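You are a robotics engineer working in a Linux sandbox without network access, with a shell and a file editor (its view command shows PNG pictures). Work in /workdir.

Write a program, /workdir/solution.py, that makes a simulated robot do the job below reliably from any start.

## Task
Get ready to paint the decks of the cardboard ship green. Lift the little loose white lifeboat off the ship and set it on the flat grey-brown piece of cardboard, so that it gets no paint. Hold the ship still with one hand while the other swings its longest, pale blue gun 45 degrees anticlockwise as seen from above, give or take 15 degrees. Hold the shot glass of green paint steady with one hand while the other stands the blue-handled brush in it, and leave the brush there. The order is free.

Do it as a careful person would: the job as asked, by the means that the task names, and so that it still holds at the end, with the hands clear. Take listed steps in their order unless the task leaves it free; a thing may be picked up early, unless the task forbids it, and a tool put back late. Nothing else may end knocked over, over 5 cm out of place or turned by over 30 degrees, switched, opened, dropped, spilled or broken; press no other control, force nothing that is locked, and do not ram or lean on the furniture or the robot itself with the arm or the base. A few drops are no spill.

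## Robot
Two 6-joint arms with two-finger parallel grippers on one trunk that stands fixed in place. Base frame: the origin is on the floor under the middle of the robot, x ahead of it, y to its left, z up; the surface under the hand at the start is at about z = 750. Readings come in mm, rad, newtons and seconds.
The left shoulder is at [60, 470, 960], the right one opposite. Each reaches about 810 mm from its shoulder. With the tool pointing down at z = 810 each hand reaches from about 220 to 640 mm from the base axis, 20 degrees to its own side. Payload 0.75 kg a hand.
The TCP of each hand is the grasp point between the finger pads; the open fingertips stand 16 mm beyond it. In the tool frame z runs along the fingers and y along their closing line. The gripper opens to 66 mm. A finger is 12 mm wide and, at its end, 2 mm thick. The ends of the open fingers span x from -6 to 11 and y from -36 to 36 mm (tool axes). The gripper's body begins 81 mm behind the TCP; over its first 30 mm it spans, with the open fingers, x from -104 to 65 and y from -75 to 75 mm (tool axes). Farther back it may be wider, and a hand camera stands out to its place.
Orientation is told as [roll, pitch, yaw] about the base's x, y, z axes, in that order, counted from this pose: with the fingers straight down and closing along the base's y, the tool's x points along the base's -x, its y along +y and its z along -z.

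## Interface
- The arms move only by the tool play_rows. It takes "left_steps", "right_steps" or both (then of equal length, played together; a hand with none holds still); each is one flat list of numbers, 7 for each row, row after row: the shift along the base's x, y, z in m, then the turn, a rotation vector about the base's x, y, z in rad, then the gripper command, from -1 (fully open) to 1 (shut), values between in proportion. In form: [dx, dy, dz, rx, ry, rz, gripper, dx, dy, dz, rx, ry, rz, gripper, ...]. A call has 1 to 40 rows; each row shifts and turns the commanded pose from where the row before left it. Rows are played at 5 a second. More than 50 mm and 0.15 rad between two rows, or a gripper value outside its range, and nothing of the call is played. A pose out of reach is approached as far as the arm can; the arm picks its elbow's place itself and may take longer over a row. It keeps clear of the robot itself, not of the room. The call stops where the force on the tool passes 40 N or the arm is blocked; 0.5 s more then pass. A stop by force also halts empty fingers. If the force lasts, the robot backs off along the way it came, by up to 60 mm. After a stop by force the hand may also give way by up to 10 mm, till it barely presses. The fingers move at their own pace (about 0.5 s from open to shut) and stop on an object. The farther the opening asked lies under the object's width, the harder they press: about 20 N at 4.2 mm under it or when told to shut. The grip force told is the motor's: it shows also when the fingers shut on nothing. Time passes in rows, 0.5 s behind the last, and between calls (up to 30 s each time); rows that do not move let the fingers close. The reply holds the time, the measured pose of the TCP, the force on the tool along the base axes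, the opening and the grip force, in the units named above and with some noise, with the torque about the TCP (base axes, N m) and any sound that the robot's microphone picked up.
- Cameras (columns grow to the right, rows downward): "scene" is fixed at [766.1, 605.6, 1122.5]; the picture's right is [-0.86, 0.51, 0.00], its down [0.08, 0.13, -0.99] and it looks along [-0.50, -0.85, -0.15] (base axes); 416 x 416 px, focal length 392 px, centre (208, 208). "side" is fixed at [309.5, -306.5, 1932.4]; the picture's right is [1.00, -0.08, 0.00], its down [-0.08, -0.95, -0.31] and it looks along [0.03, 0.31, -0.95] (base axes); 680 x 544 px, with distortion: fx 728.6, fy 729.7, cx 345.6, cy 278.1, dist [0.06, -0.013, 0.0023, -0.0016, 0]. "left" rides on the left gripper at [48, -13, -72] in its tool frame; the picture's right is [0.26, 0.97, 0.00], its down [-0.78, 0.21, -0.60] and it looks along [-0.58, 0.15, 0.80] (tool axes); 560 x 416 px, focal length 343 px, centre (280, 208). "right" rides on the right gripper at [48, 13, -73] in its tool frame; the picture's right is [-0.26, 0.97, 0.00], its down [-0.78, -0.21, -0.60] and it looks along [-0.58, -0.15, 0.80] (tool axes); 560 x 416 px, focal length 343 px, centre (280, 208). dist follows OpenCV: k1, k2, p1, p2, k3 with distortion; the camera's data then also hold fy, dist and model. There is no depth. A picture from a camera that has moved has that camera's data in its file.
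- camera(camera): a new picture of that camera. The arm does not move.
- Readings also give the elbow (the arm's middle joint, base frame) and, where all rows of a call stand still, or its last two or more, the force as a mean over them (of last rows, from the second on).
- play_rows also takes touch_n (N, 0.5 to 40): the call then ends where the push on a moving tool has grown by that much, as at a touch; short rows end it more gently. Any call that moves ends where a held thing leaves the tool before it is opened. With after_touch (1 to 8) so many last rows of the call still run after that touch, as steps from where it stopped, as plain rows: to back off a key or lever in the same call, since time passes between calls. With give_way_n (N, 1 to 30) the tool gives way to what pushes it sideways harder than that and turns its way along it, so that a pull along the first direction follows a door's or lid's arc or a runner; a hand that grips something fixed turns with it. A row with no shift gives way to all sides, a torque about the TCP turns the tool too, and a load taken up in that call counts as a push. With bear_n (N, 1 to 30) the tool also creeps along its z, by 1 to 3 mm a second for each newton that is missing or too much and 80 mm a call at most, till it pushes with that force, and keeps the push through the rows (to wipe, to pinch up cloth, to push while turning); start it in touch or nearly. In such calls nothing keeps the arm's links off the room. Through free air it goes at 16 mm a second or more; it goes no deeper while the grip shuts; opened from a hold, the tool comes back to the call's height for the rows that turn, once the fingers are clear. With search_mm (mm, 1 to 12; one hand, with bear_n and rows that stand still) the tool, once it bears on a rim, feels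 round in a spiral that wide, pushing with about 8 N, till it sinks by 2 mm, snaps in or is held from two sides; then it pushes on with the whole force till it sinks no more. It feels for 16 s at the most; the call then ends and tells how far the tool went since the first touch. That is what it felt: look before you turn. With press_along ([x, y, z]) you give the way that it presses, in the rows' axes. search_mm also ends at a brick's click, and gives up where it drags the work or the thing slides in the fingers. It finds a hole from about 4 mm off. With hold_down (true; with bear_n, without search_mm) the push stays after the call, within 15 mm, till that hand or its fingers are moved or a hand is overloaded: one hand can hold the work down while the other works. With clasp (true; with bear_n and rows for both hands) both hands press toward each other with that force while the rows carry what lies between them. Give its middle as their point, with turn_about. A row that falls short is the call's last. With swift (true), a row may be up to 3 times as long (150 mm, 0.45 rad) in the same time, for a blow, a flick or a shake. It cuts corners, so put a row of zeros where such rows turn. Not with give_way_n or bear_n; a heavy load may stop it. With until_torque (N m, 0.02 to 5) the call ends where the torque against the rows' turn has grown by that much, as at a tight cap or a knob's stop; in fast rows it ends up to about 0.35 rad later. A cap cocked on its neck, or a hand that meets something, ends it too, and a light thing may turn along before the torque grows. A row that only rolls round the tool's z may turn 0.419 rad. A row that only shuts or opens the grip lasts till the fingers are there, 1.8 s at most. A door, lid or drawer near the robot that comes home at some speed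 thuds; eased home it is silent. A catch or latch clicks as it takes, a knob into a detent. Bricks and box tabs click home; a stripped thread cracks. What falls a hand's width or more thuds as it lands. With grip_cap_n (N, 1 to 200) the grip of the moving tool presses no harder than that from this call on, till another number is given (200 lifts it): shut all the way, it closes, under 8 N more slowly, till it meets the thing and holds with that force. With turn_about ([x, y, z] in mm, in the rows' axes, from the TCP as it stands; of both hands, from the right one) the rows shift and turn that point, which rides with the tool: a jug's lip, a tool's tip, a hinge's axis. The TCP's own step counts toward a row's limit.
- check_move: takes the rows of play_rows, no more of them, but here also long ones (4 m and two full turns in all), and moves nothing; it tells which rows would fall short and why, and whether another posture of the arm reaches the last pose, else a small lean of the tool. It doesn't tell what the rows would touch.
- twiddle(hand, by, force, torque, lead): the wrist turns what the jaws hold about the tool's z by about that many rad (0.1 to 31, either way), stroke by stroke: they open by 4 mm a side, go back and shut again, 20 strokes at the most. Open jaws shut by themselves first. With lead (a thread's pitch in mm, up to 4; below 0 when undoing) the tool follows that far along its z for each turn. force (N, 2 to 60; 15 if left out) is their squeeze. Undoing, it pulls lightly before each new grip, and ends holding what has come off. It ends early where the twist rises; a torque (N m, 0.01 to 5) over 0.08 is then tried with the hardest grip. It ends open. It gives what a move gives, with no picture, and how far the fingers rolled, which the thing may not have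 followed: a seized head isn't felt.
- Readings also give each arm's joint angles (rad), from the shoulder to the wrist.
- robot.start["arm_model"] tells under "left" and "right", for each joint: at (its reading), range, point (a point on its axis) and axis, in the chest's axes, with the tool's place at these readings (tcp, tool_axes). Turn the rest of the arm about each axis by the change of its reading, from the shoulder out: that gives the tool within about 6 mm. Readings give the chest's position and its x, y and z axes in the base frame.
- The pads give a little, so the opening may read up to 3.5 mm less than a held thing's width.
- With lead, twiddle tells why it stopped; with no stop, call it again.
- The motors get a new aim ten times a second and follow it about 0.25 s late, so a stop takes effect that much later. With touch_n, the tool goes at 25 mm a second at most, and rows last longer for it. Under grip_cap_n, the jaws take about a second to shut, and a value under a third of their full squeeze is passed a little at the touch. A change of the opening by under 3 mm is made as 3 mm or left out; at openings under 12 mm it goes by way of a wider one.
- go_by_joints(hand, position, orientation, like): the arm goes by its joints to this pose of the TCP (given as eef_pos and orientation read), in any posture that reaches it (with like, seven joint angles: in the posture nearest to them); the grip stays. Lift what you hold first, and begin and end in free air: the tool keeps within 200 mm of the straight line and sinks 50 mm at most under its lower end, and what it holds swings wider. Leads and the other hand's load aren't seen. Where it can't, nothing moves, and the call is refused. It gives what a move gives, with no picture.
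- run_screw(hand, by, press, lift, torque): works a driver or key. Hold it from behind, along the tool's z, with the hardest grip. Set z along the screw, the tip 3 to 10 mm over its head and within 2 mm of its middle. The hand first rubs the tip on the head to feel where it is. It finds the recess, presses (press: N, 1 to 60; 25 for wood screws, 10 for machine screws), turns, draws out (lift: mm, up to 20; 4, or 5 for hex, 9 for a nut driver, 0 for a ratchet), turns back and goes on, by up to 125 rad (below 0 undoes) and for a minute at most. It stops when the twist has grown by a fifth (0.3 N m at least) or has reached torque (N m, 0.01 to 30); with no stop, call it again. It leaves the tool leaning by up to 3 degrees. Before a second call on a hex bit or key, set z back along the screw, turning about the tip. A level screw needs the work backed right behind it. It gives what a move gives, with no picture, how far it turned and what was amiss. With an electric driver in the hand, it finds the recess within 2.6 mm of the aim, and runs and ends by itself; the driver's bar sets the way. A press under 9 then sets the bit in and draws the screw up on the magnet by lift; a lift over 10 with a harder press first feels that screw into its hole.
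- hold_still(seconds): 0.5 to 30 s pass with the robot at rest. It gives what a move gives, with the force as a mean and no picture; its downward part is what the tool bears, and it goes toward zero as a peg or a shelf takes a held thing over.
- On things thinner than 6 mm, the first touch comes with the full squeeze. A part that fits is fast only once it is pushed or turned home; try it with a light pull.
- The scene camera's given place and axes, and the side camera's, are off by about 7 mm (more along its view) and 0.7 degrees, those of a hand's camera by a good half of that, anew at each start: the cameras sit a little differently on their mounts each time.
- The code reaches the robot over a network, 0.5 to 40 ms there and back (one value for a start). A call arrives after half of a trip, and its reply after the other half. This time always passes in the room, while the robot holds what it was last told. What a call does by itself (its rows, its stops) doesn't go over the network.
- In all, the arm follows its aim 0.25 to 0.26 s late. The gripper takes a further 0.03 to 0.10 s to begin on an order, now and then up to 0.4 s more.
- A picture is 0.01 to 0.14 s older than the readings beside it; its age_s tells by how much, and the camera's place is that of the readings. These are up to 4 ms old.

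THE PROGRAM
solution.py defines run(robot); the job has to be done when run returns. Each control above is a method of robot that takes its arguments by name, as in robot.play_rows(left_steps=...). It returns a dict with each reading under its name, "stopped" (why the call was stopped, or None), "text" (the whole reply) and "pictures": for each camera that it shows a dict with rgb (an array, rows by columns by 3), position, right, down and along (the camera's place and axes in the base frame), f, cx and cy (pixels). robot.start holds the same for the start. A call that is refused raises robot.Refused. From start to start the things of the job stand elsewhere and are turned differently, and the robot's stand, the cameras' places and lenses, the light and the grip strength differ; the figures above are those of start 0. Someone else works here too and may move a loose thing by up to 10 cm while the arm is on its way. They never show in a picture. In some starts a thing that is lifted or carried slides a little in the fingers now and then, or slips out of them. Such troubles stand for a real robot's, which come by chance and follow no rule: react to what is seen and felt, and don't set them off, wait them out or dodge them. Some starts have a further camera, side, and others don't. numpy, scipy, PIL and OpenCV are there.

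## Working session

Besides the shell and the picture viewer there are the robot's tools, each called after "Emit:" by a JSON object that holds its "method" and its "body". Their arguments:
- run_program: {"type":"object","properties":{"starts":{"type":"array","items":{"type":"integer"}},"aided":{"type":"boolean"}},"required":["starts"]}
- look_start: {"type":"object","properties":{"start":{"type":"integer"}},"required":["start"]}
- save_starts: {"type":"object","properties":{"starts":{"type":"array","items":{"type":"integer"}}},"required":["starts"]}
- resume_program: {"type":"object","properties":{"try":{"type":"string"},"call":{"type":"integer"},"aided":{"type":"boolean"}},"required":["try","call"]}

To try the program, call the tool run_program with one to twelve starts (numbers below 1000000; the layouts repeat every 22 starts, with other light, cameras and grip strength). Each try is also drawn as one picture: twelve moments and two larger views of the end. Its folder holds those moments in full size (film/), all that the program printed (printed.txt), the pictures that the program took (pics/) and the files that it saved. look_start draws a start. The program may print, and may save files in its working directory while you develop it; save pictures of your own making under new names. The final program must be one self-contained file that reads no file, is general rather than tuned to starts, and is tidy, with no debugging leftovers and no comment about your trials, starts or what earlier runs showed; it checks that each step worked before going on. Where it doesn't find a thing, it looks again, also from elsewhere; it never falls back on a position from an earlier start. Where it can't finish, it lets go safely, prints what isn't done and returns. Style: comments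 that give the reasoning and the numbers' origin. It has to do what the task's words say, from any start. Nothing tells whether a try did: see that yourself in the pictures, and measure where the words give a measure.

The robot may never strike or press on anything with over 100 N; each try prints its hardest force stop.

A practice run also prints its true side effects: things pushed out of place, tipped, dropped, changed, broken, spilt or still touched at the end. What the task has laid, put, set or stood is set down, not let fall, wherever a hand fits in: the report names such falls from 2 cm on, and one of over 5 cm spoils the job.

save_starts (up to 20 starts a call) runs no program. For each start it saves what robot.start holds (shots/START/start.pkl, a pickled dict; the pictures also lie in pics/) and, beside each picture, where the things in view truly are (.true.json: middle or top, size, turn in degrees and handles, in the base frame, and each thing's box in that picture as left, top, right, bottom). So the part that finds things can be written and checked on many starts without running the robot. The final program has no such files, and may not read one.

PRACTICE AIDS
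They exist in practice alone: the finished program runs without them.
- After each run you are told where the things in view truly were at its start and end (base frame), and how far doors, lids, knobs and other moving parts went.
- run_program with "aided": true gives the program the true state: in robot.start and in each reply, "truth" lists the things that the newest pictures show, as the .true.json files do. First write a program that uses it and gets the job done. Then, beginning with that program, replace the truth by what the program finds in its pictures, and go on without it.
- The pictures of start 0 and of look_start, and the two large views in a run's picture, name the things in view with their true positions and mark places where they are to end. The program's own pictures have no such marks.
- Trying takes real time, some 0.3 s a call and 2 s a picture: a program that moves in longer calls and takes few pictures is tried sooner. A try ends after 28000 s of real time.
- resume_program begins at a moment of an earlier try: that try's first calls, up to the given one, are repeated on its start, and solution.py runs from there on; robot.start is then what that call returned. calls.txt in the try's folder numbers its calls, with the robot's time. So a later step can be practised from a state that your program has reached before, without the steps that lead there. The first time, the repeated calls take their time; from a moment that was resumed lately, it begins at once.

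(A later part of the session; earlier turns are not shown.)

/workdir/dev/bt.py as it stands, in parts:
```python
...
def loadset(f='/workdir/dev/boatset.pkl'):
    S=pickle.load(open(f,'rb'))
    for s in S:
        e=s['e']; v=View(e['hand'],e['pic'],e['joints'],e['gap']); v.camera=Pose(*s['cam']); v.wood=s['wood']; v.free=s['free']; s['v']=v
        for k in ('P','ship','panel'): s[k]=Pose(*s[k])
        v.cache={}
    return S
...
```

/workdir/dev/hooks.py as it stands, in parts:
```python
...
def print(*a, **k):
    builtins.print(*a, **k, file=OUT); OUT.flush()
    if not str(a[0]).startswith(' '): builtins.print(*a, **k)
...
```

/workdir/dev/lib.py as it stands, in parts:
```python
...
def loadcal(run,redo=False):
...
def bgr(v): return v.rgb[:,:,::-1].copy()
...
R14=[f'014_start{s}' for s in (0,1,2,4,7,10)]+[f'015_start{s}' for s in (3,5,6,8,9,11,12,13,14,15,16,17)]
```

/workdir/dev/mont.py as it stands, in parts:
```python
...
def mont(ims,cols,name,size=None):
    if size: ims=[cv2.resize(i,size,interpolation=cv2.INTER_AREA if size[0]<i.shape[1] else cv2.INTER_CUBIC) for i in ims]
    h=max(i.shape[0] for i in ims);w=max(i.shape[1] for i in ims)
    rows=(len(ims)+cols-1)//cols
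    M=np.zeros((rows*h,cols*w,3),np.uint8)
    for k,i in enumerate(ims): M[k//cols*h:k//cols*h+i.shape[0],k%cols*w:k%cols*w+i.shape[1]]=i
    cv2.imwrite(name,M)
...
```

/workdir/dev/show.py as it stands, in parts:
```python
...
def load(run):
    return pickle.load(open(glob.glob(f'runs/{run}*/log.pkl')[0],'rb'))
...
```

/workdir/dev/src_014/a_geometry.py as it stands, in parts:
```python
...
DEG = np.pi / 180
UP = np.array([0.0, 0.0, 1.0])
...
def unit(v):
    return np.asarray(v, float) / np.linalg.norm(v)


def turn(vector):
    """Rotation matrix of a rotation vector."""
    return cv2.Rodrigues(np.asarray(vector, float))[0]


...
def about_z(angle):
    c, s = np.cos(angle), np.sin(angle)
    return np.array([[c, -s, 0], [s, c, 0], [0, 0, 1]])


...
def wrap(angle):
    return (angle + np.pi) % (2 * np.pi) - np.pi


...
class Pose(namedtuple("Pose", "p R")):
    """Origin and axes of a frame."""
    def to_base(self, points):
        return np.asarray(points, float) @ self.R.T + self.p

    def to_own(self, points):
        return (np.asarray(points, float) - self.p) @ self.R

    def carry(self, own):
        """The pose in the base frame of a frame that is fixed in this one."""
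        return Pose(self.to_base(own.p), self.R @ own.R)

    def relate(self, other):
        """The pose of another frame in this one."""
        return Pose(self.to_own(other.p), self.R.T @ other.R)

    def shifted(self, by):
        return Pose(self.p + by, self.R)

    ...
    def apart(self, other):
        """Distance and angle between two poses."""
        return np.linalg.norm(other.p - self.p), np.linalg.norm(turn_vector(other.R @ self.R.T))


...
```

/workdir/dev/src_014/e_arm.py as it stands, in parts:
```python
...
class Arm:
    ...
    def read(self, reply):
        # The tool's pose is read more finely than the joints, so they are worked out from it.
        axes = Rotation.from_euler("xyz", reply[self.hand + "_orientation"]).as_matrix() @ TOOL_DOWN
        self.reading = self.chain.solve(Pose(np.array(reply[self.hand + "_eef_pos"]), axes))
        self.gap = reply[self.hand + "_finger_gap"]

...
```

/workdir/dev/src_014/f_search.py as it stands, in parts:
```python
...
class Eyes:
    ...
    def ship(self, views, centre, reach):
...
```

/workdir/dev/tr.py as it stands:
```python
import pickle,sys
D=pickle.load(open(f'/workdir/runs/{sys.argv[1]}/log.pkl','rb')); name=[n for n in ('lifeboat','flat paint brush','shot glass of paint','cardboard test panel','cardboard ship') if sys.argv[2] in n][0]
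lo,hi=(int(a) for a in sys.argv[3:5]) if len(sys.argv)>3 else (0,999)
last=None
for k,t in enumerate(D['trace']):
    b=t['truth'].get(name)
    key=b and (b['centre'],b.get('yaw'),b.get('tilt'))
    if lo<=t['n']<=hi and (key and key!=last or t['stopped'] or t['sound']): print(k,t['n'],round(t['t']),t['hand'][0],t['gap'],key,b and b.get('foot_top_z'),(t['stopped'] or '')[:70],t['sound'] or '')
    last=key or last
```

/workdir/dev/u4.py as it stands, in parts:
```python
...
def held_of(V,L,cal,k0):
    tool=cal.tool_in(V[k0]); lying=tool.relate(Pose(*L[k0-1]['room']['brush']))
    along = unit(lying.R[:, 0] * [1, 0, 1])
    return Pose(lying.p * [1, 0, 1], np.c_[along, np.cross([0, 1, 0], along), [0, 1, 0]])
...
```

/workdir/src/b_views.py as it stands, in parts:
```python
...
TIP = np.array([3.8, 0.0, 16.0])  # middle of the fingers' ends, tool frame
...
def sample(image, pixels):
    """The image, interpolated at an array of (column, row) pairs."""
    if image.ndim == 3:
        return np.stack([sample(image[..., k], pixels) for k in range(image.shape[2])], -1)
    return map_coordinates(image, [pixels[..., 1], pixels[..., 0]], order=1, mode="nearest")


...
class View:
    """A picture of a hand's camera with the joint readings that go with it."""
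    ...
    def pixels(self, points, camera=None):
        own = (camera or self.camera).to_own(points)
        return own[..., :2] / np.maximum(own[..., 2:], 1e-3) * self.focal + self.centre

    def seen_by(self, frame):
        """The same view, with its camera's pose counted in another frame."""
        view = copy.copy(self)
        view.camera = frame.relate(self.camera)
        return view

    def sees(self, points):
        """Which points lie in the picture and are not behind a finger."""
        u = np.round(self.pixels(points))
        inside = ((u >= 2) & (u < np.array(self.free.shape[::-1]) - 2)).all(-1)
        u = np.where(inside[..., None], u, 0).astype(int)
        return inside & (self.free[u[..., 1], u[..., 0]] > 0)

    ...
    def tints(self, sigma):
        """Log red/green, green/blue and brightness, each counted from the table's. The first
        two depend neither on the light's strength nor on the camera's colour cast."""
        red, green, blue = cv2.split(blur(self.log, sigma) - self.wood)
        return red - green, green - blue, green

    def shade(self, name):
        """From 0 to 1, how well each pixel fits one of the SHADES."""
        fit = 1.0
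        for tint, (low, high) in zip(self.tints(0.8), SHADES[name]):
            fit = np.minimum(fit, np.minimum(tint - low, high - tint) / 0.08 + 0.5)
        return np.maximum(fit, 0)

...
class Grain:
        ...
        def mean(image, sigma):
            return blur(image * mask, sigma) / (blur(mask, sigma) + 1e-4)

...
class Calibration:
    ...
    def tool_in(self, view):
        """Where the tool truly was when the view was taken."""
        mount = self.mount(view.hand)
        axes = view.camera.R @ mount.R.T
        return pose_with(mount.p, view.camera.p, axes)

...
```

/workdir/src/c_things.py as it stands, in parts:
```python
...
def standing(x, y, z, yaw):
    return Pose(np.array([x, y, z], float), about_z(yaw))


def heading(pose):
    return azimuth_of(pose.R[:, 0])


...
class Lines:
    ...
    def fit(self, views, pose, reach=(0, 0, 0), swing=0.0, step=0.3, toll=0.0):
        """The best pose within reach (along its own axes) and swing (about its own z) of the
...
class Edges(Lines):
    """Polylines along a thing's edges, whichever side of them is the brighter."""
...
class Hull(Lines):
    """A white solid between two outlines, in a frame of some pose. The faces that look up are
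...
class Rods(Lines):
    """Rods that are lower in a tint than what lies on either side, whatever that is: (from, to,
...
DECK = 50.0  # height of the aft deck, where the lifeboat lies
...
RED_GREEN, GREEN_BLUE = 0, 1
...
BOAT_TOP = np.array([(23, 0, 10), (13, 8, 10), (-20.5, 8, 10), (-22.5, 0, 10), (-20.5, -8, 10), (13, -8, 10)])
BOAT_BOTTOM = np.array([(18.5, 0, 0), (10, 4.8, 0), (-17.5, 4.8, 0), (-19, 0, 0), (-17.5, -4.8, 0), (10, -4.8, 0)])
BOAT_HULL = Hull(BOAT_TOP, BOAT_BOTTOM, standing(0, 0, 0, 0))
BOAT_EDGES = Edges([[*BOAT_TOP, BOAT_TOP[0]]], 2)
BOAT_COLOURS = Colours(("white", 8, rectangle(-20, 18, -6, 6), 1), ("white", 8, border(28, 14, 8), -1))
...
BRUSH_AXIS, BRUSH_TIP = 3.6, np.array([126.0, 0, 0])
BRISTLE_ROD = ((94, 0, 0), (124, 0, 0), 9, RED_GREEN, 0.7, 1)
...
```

View /workdir/view/a.png

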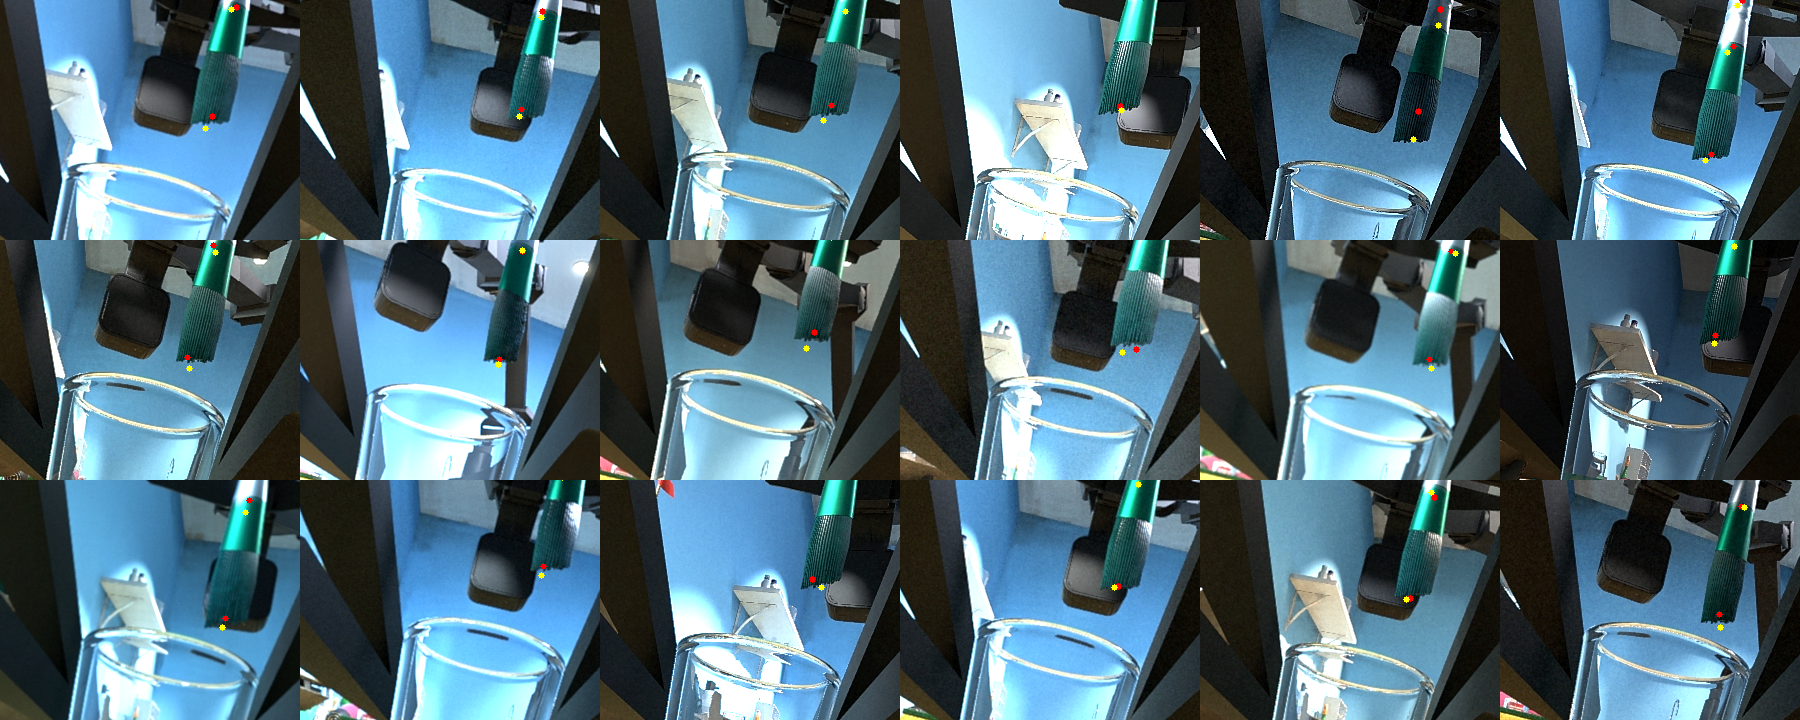

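```bash
cd /workdir && cat > dev/u5.py <<'E'
from u4 import *
import time
S=[]
for r in R14:
    cal,V,D=loadcal(r); L=D['log']
    idx=[k for k,v in enumerate(V) if v.hand=='right' and v.gap<9]
    held=held_of(V,L,cal,idx[0])
    own=[V[k].seen_by(cal.tool_in(V[k])) for k in idx]
    S.append((r,held,own,[V[k+1].seen_by(cal.tool_in(V[k])) for k in idx[2:4]],V[idx[2]-1]))
print(S[0][1], S[0][1].to_own(TIP))
for r0,r1 in ((3.0,3.4),(3.2,3.5),(3.4,3.6),(2.8,3.4)):
    M=Edges([[(-35,0,s*r0),(10,0,s*r1)] for s in (1,-1)],1.5)
    A=[];F=[];T=[]
    for r,held,own,_,_ in S:
        a=[];t=[]
        for v in own[1:]:
            p,f=M.fit([v],held,(0,4,1),25*DEG,0.6); d=held.relate(p); a.append(heading(d)/DEG); F.append(f); t.append(d.to_base(BRUSH_TIP)[1])
        A.append(a);T.append(t)
    A=np.array(A); print(r0,r1,'mean',A.mean(0),'sd',A.std(0),'max',np.abs(A-A.mean()).max(),'tip',np.mean(T),np.std(T),'fit',min(F),np.median(F))
M=Rods(((40, 0, 0), (76, 0, 0), 7.2, GREEN_BLUE, 0.9, 1),((76, 0, 0), (88, 0, 0), 7.2, GREEN_BLUE, 0.9, -1),BRISTLE_ROD, ((126, 0, 0), (136, 0, 0), 9, RED_GREEN, 0.7, -1))
for r,held,own,left,_ in S:
    out=[]
    for v in left:
        across=unit(np.cross(v.camera.p-held.p,held.R[:,0])); fr=Pose(held.p,np.c_[held.R[:,0],across,np.cross(held.R[:,0],across)])
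        p,f=M.fit([v],fr,(14,14,0),0,1.5)
        d=fr.to_own(p.p); neg=[M.fit([v],Pose(fr.to_base([0,d[1]+s*20,0]),fr.R),(14,10,0),0,1.5)[1] for s in (1,-1)]
        out.append(f'{d[0]:.0f},{d[1]:.0f} {f:.2f} neg {max(neg):.2f}')
    print(r[4:],' | '.join(out))
E
cd dev && time python u5.py
```

```text
Pose(p=array([15.08,  0.  ,  9.16]), R=array([[-0.91,  0.42,  0.  ],
       [ 0.  , -0.  ,  1.  ],
       [ 0.42,  0.91,  0.  ]])) [13.11  1.43  0.  ]
3.0 3.4 mean [7.47 4.45 3.6 ] sd [5.95 3.53 3.93] max 18.52717690765845 tip 15.213025830227968 10.361623632898056 fit 0.8434412875845863 0.9425948070959724
3.2 3.5 mean [4.93 3.97 3.39] sd [5.99 3.59 3.54] max 17.449810090339895 tip 13.153824932403753 9.641433384366833 fit 0.84303034842884 0.9608604587857462
3.4 3.6 mean [4.13 2.97 2.65] sd [4.1  3.26 3.2 ] max 9.148787071655937 tip 11.428564475519986 7.637185028809223 fit 0.8802410353624937 0.9716687002906859
2.8 3.4 mean [7.26 5.03 4.61] sd [7.42 3.87 3.43] max 20.893851555538554 tip 16.28944062276755 11.42890020365215 fit 0.7461817997804218 0.931963422109326
start0 4,-3 0.43 neg 0.05 | -0,-2 0.45 neg 0.12
start1 1,2 0.46 neg 0.05 | 2,-0 0.53 neg 0.01
start2 9,-1 0.38 neg 0.03 | 3,-1 0.50 neg 0.11
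start4 1,0 0.50 neg 0.04 | 1,0 0.50 neg 0.02
start7 10,-1 0.49 neg 0.13 | -6,-1 0.38 neg 0.01
start10 2,-1 0.54 neg 0.05 | 2,-1 0.41 neg 0.02
start3 4,0 0.42 neg 0.21 | 2,1 0.45 neg 0.06
start5 4,-1 0.41 neg 0.02 | -2,1 0.43 neg 0.02
start6 8,-1 0.40 neg 0.14 | 4,-1 0.41 neg 0.01
start8 0,-3 0.46 neg 0.03 | 0,-3 0.47 neg 0.10
start9 5,-0 0.44 neg 0.10 | 1,1 0.38 neg 0.04
start11 4,3 0.27 neg 0.10 | 2,-0 0.52 neg 0.05
start12 4,0 0.42 neg 0.09 | 2,-1 0.51 neg 0.02
start13 7,2 0.29 neg 0.12 | 6,-0 0.45 neg 0.01
start14 0,3 0.47 neg 0.04 | 1,3 0.37 neg 0.01
start15 2,1 0.45 neg 0.05 | 1,-2 0.51 neg 0.03
start16 2,-2 0.46 neg 0.10 | -0,-1 0.54 neg 0.10
start17 4,-1 0.50 neg 0.15 | 1,0 0.40 neg 0.03
real	0m12.838s
user	0m12.274s
sys	0m0.551s
```

```bash
cd /workdir && cat > dev/u6.py <<'E'
from u4 import *
for r in R14:
    cal,V,D=loadcal(r); L=D['log']
    idx=[k for k,v in enumerate(V) if v.hand=='right' and v.gap<9]
    held=held_of(V,L,cal,idx[0]); out=[]
    def tr(k,name):
        t=[t['truth'][name] for t in D['trace'] if t['n']==k and name in t['truth']]
        return t[-1] if t else None
    for k in idx:
        b=tr(k,'flat paint brush'); P=cal.tool_in(V[k]).carry(held)
        out.append(str((np.array(b['centre'])-P.p).round().astype(int)) if b else '-')
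    g=tr(idx[3],'shot glass of paint'); G=Pose(*L[idx[3]]['room']['glass'])
    print(r[4:],*out,'glass',(np.array(g['centre'])-G.p-[0,0,25]).round().astype(int), [V[k].gap for k in idx])
E
cd dev && python u6.py
```

```text
start0 [ 4 -3  0] [ 4 -3  0] [ 7 -6 -4] [ 7 -4 -4] glass [ 7 -5 -1] [6.6, 6.6, 6.6, 6.6]
start1 [6 3 0] [7 2 1] [ 5 -1 -2] [ 5 -1 -3] glass [ 7 -2  0] [6.2, 6.2, 6.2, 6.2]
start2 [ 2 -3 -1] [ 3 -4  0] [ 3 -5 -3] [ 3 -5 -3] glass [ 3 -5 -1] [6.2, 6.2, 6.2, 6.2]
start4 [ 5 -4  0] [ 5 -5 -1] [ 6 -1 -3] [ 7 -1 -3] glass [ 6 -4  0] [6.5, 6.5, 6.5, 6.5]
start7 [ 5  4 -1] [ 6  3 -1] [ -1   4 -12] [ -2   4 -11] glass [-1  4 -1] [6.3, 6.3, 6.3, 6.3]
start10 [ 2 -1 -1] [ 3 -1 -1] [ 4 -5 -4] [ 4 -4 -4] glass [ 4 -4 -1] [6.5, 6.5, 6.5, 6.5]
start3 [-6 -4  1] [-7 -4  2] [-2 -6  0] [-1 -6  0] glass [  0 -12   3] [6.3, 6.3, 6.3, 6.3]
start5 [ 5 -2  1] [ 6 -2  1] [ 7 -3 -1] [ 6 -3 -1] glass [ 7 -3  0] [6.2, 6.2, 6.2, 6.2]
start6 [0 7 1] [0 7 1] [ 0  3 -3] [-1  3 -3] glass [-1  3  0] [6.5, 6.5, 6.2, 6.2]
start8 [0 4 1] [0 4 0] [-2  5 -1] [-2  4 -1] glass [-1  3  4] [6.5, 6.5, 6.5, 6.5]
start9 [0 8 1] [-1  8  1] [-3  6 -2] [-4  7 -2] glass [-3  5  1] [6.5, 6.5, 6.5, 6.5]
start11 [ 6 -2 -1] [ 7 -2 -1] [ 7 -5 -3] [ 7 -5 -3] glass [ 8 -6 -1] [6.3, 6.3, 6.3, 6.3]
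start12 [-1  7  1] [-1  7  0] [-4  6 -3] [-3  5 -3] glass [-2  3  5] [6.3, 6.3, 6.3, 6.3]
start13 [-2  4  1] [-2  4  1] [-3  3 -1] [-3  3 -1] glass [-3  0  1] [6.5, 6.5, 6.5, 6.5]
start14 [3 4 1] [3 4 1] [ 3  2 -2] [ 2  2 -1] glass [ 4 -1  1] [6.2, 6.2, 6.2, 6.2]
start15 [ 0 -1  0] [ 0  0 -1] [0 0 0] [ 0  0 -1] glass [ 2 -2  0] [6.5, 6.5, 6.5, 6.5]
start16 [-4  2  0] [-3  2  0] [-3  0 -1] [-3  0 -1] glass [-3 -1  0] [6.4, 6.4, 6.4, 6.4]
start17 [-4 -2 -1] [-3 -3 -1] [ 0 -2 -5] [-1 -3 -5] glass [ 0 -4 -1] [6.3, 6.3, 6.3, 6.3]
```

```bash
cd /workdir && python dev/tr.py 015_start17 lifeboat 12 18; head -12 runs/015_start17/dev.txt; grep -n "left the\|leaves\|slip" runs/015_start17/calls.txt | head
```

```text
52 13 102 r 66.0 ([581.0, -89.0, 805.0], -89.0, 2) [799.0, 811.0]  
63 15 120 r 15.0 ([580.0, -89.0, 805.0], -90.0, 3) [799.0, 811.0]  
64 15 123 r 0.0 ([580.0, -92.0, 806.0], -88.0, 72) [796.0, 816.0] stopped in row 6 (right hand): the held thing left the tool; the comma 
65 15 124 r 20.1 ([590.0, -93.0, 806.0], -89.0, 72) [796.0, 816.0]  
 12:ship f0.68 d[-0.2 -0.5] -0
 12:lifeboat f0.53 d[-1.4 -0.5] 6
 13:ship f0.66 d[ 0.3 -0.5] 0
 13:lifeboat f0.64 d[ 27.9 -10.7] 1
 14:ship f0.54 d[-1. -1.] -0
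 14:lifeboat f0.64 d[-0.3 -0.6] -0
 approach right [-0.5 -0.  -0.2] bias [-0.4 -0.3 -0.1]
 hold lifeboat 15.0
Trouble: the right arm was stopped (stopped in row 6 (right hand): the held thing left the tool; the commanded pose is now the measured one)
 15:ship f0.65 d[1.8 1.3] 1
 15:lifeboat f0.41 d[12.4  4.3] -86
 16:ship f0.45 d[ 0.5 -0.8] -0
```

```bash
cd /workdir && python - <<'E'
def sub(f,a,b):
    s=open(f).read(); assert s.count(a)==1,(f,a,s.count(a)); open(f,'w').write(s.replace(a,b))
sub('src/c_things.py','''BOAT_HULL = Hull(BOAT_TOP, BOAT_BOTTOM, standing(0, 0, 0, 0))
''','''BOAT_ROLLS = np.array([0, 72, -72, 180]) * DEG  # upright, on either side, keel up


def resting_boat(roll):
    """The lifeboat's pose in a level frame under its middle, when it lies rolled by that much."""
    axes = turn([roll, 0, 0])
    corners = np.r_[BOAT_TOP, BOAT_BOTTOM] @ axes.T
    return Pose(-np.array([0, corners[:, 1].mean(), corners[:, 2].min()]), axes)


BOAT_HULLS = [Hull(BOAT_TOP, BOAT_BOTTOM, resting_boat(roll)) for roll in BOAT_ROLLS]
''')
E
cat > dev/u7.py <<'E'
from bt import *
_sf=View.slope_field
def sf(self,sigma):
    k=('s',round(sigma*4)/4)
    if k not in self.cache: self.cache[k]=_sf(self,k[1])
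    return self.cache[k]
View.slope_field=sf
S=loadset(); PP=pickle.load(open('boatposes.pkl','rb'))
up=[];t0=time.time()
for s in S:
    v=s['v']; ship=s['ship']; dk=Pose(ship.to_base([-152,0,DECK]),ship.R)
    if s['vis']:
        P=Pose(*PP[s['r'],s['n']])
        res=[h.fit([v],P.shifted([3,2,0]),(10,10,0),np.pi,2) for h in BOAT_HULLS]; f=np.array([r[1] for r in res])
        if s['tilt']>50: print('tipped',s['r'],s['n'],s['deck'],f,P.to_own(res[f.argmax()][0].p)[:2].round(),round(wrap(heading(res[f.argmax()][0])-heading(P))/DEG))
        else:
            up.append(f)
            if f[1:].max()>f[0]-.05: print('up',s['r'],s['n'],s['deck'],f)
    elif not s['deck'] and np.linalg.norm(v.camera.p-dk.p)<260 and s['n']%4==0:
        print('empty',np.array([h.fit([v],dk,(40,24,0),np.pi,2)[1] for h in BOAT_HULLS]))
print(np.min(up,0),np.median(up,0),time.time()-t0)
E
cd dev && time python u7.py
```

```text
up 014_start0 12 True [0.77 0.73 0.69 0.56]
up 014_start0 13 True [0.72 0.64 0.51 0.68]
up 014_start0 15 False [0.57 0.81 0.88 0.94]
empty [0.35 0.47 0.53 0.5 ]
up 014_start0 34 False [0.85 0.63 0.73 0.93]
up 014_start1 13 True [0.73 0.66 0.47 0.69]
empty [0.34 0.44 0.49 0.49]
up 014_start2 15 False [0.68 0.61 0.59 0.72]
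empty [0.39 0.47 0.49 0.51]
up 014_start4 12 True [0.78 0.73 0.65 0.66]
up 014_start4 13 True [0.71 0.58 0.49 0.68]
up 014_start4 15 False [0.44 0.79 0.88 0.93]
empty [0.28 0.47 0.43 0.5 ]
empty [0.34 0.47 0.45 0.51]
up 014_start7 13 True [0.72 0.65 0.52 0.67]
up 014_start7 15 False [0.69 0.77 0.88 0.93]
empty [0.44 0.48 0.54 0.53]
up 014_start10 12 True [0.73 0.71 0.69 0.49]
up 015_start3 12 True [0.76 0.74 0.74 0.52]
up 015_start3 15 False [0.62 0.8  0.85 0.94]
empty [0.36 0.54 0.5  0.55]
empty [0.27 0.48 0.48 0.47]
up 015_start6 12 True [0.74 0.72 0.68 0.59]
up 015_start6 13 True [0.74 0.6  0.52 0.71]
up 015_start6 15 False [0.56 0.82 0.88 0.94]
empty [0.37 0.48 0.53 0.49]
empty [0.35 0.49 0.5  0.48]
up 015_start9 13 True [0.69 0.63 0.49 0.67]
up 015_start9 16 False [0.65 0.75 0.83 0.92]
up 015_start9 17 False [0.63 0.75 0.82 0.93]
up 015_start9 21 False [0.64 0.78 0.82 0.93]
up 015_start9 22 False [0.64 0.79 0.82 0.93]
up 015_start9 23 False [0.77 0.7  0.55 0.75]
up 015_start9 27 False [0.6  0.71 0.8  0.92]
up 015_start9 28 False [0.62 0.72 0.8  0.92]
up 015_start9 30 False [0.64 0.73 0.8  0.9 ]
up 015_start11 12 True [0.72 0.69 0.69 0.57]
up 015_start11 13 True [0.72 0.69 0.53 0.68]
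up 015_start11 15 False [0.53 0.77 0.86 0.94]
empty [0.34 0.53 0.5  0.52]
up 015_start12 12 True [0.75 0.68 0.7  0.61]
up 015_start12 13 True [0.74 0.66 0.51 0.7 ]
empty [0.37 0.48 0.53 0.5 ]
up 015_start13 21 False [0.68 0.76 0.66 0.83]
empty [0.31 0.47 0.46 0.47]
empty [0.3  0.47 0.45 0.49]
empty [0.3  0.46 0.45 0.49]
empty [0.33 0.45 0.52 0.5 ]
empty [0.31 0.45 0.44 0.44]
empty [0.3  0.46 0.44 0.45]
up 015_start14 12 True [0.72 0.69 0.66 0.52]
up 015_start14 13 True [0.74 0.6  0.48 0.71]
empty [0.47 0.55 0.47 0.51]
empty [0.35 0.46 0.51 0.49]
up 015_start16 15 False [0.52 0.77 0.87 0.93]
empty [0.31 0.49 0.48 0.49]
up 015_start17 12 True [0.74 0.69 0.67 0.54]
tipped 015_start17 15 True [0.69 0.81 0.65 0.46] [-0.  1.] -4
tipped 015_start17 16 True [0.38 0.65 0.33 0.44] [-0.  0.] 1
tipped 015_start17 17 True [0.6  0.82 0.71 0.39] [0. 1.] 1
tipped 015_start17 18 True [0.78 0.65 0.72 0.44] [-2.  1.] 178
tipped 015_start17 19 True [0.39 0.62 0.47 0.49] [0. 1.] 0
tipped 015_start17 20 True [0.65 0.85 0.69 0.42] [-0.  1.] -1
tipped 015_start17 21 True [0.76 0.6  0.64 0.46] [-3.  1.] 178
tipped 015_start17 22 True [0.41 0.64 0.38 0.47] [-0.  1.] -1
[0.44 0.5  0.46 0.43] [0.74 0.69 0.64 0.65] 73.13731718063354
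real	1m13.947s
user	1m12.914s
sys	0m0.819s
```

```bash
cd /workdir && cat > dev/u8.py <<'E'
from bt import *
S=loadset(); PP=pickle.load(open('boatposes.pkl','rb')); ims=[]
want=[('014_start0',15),('014_start4',15),('014_start2',15),('015_start9',23),('015_start13',21),('014_start0',34),('014_start0',12),('014_start0',13),('015_start17',15),('015_start17',16),('015_start17',18),('015_start17',21)]
for w in want:
    s=[s for s in S if (s['r'],s['n'])==w][0]; v=s['v']; P=Pose(*PP[w])
    u=v.pixels(P.to_base([0,0,5])); h=int(45*v.focal/np.linalg.norm(v.camera.p-P.p))
    im=cv2.getRectSubPix(bgr(v),(2*h,2*h),tuple(u)); im=cv2.resize(im,(400,400),interpolation=cv2.INTER_CUBIC)[::-1,::-1].copy()
    cv2.putText(im,f'{w[0][4:]} {w[1]}',(5,20),0,.6,(0,0,255),2); ims.append(im)
mont(ims,4,'/workdir/view/a.png')
E
cd dev && python u8.py
```

```text
(no output)
```

View /workdir/view/a.png

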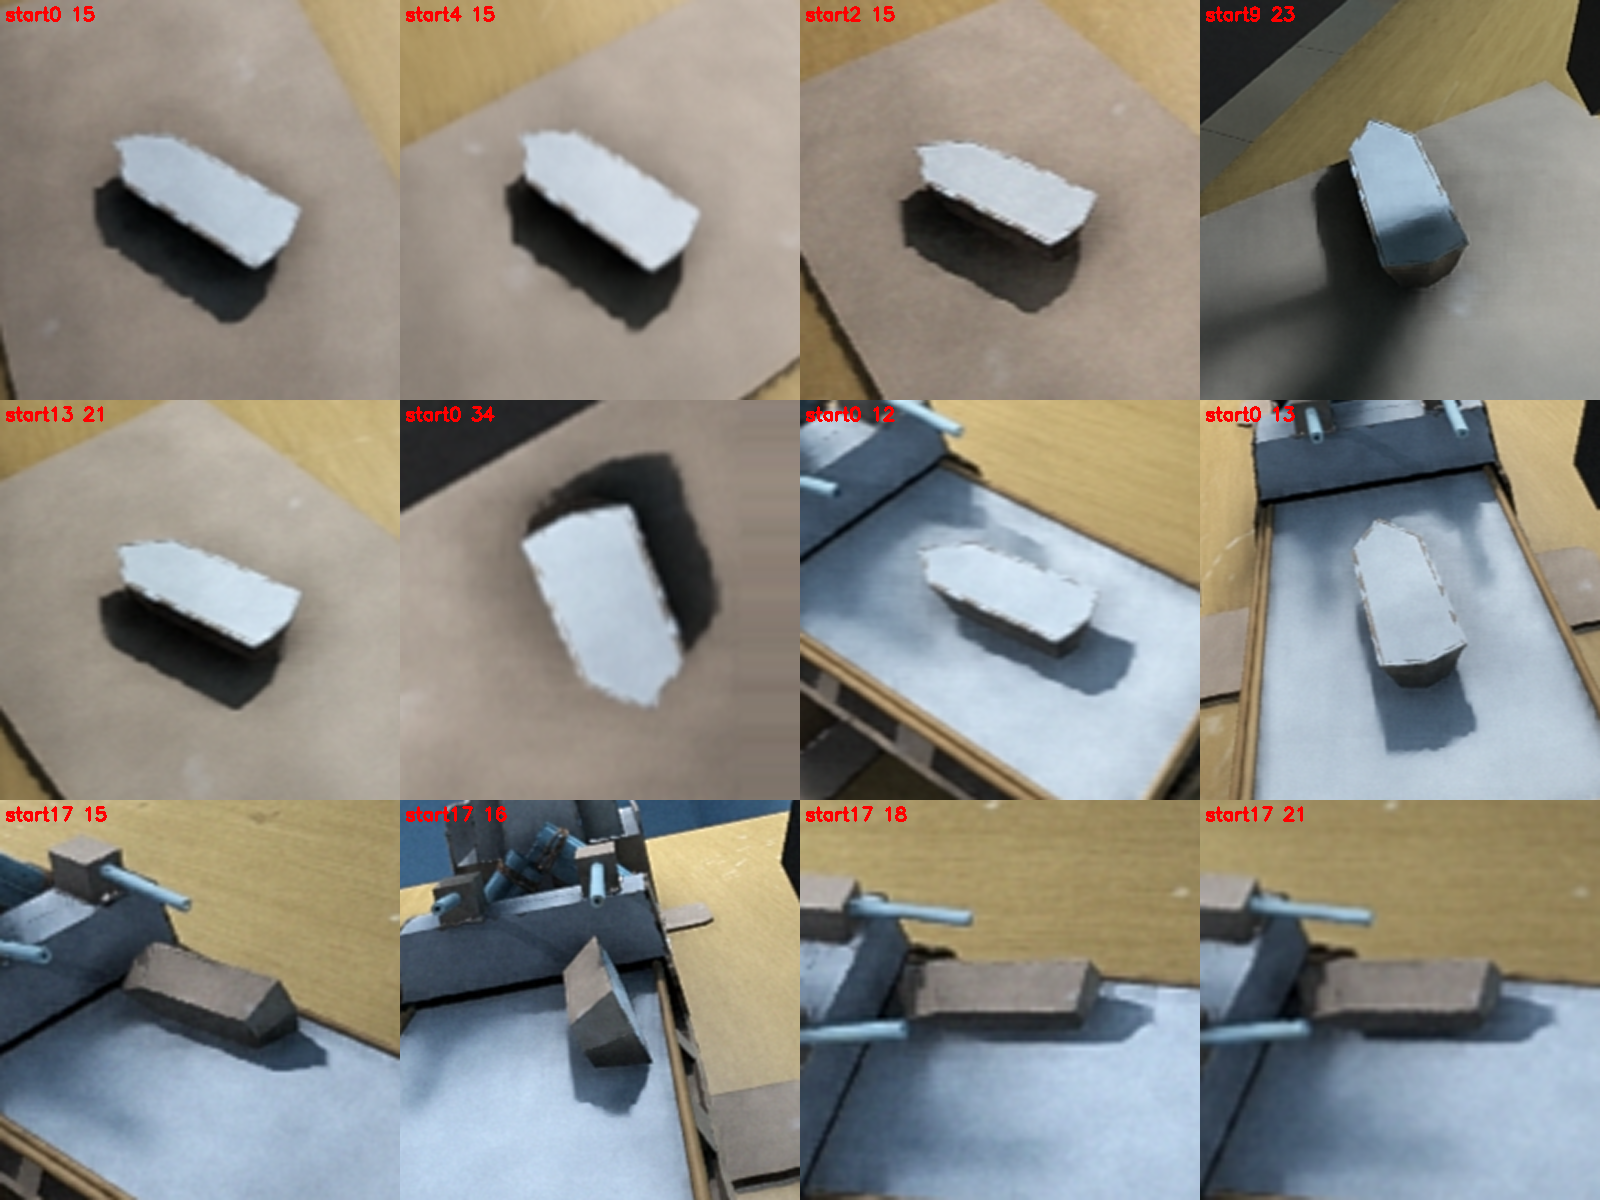

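```bash
cd /workdir && cat > dev/u9.py <<'E'
from bt import *
_sf=View.slope_field
def sf(self,sigma):
    k=('s',round(sigma*4)/4)
    if k not in self.cache: self.cache[k]=_sf(self,k[1])
    return self.cache[k]
View.slope_field=sf
S=loadset(); PP=pickle.load(open('boatposes.pkl','rb'))
LID=np.array(list(itertools.product(range(-17,13,3),(-4.5,0,4.5),[10])))
def tier1(v,mid,ext):
    p,f=BOAT_HULLS[0].fit([v],mid,ext,np.pi,2)
    q,g=max((BOAT_EDGES.fit([v],Pose(p.p,p.R@about_z(a)),(5,4,0),12*DEG,1) for a in (0,np.pi)),key=lambda r:r[1])
    rg,gb,_=v.tints(1.0); u=v.pixels(q.to_base(LID))
    return q,[f,g,sample(v.shade('white'),u).clip(0,1).mean(),np.percentile(sample(rg+gb,u),75)]
if __name__=='__main__':
  R={k:[] for k in ('deck','panel','tipped','empty','emptypanel')}
  for s in S:
    v=s['v']; ship=s['ship']; dk=Pose(ship.to_base([-152,0,DECK]),ship.R)
    if s['vis']:
        P=Pose(*PP[s['r'],s['n']])
        q,f=tier1(v,*((dk,(36,20,0)) if s['deck'] else (P.shifted([7,9,0]),(20,16,0))))
        R['tipped' if s['tilt']>50 else 'deck' if s['deck'] else 'panel'].append(f)
        if s['tilt']<50 and P.apart(q)[0]>2.5: print('miss',s['r'],s['n'],P.apart(q),f)
    elif not s['deck'] and np.linalg.norm(v.camera.p-dk.p)<300 and s['n']%2==0:
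        R['empty'].append(tier1(v,dk,(36,20,0))[1])
    if s['deck'] and np.linalg.norm(v.camera.p-s['panel'].p)<330 and v.sees(s['panel'].p):
        R['emptypanel'].append(tier1(v,s['panel'].shifted(2*UP),(66,40,0))[1])
  for k,a in R.items():
    a=np.array(a)
    if len(a): print(k,len(a),'min',a.min(0),'med',np.median(a,0),'max',a.max(0),'sum',(a[:,0]+a[:,1]).min()/2,(a[:,0]+a[:,1]).max()/2)
E
cd dev && time python u9.py
```

```text
deck 45 min [ 0.68  0.5   0.66 -0.69] med [ 0.74  0.63  1.   -0.66] max [ 0.95  0.87  1.   -0.56] sum 0.6077842327847067 0.9004582179423662
panel 29 min [ 0.5   0.66  0.71 -0.72] med [ 0.69  0.87  1.   -0.67] max [ 0.85  0.95  1.   -0.58] sum 0.6800291840846971 0.8835629696239122
tipped 8 min [ 0.36  0.37  0.   -0.66] med [ 0.62  0.62  0.05 -0.37] max [ 0.78  0.74  1.   -0.37] sum 0.3651332284039467 0.7581869354093718
empty 33 min [ 0.25  0.2   0.4  -0.84] med [ 0.3   0.34  1.   -0.66] max [ 0.49  0.52  1.   -0.32] sum 0.22528827482329516 0.45737042681775486
real	0m50.595s
user	0m49.395s
sys	0m1.168s
```

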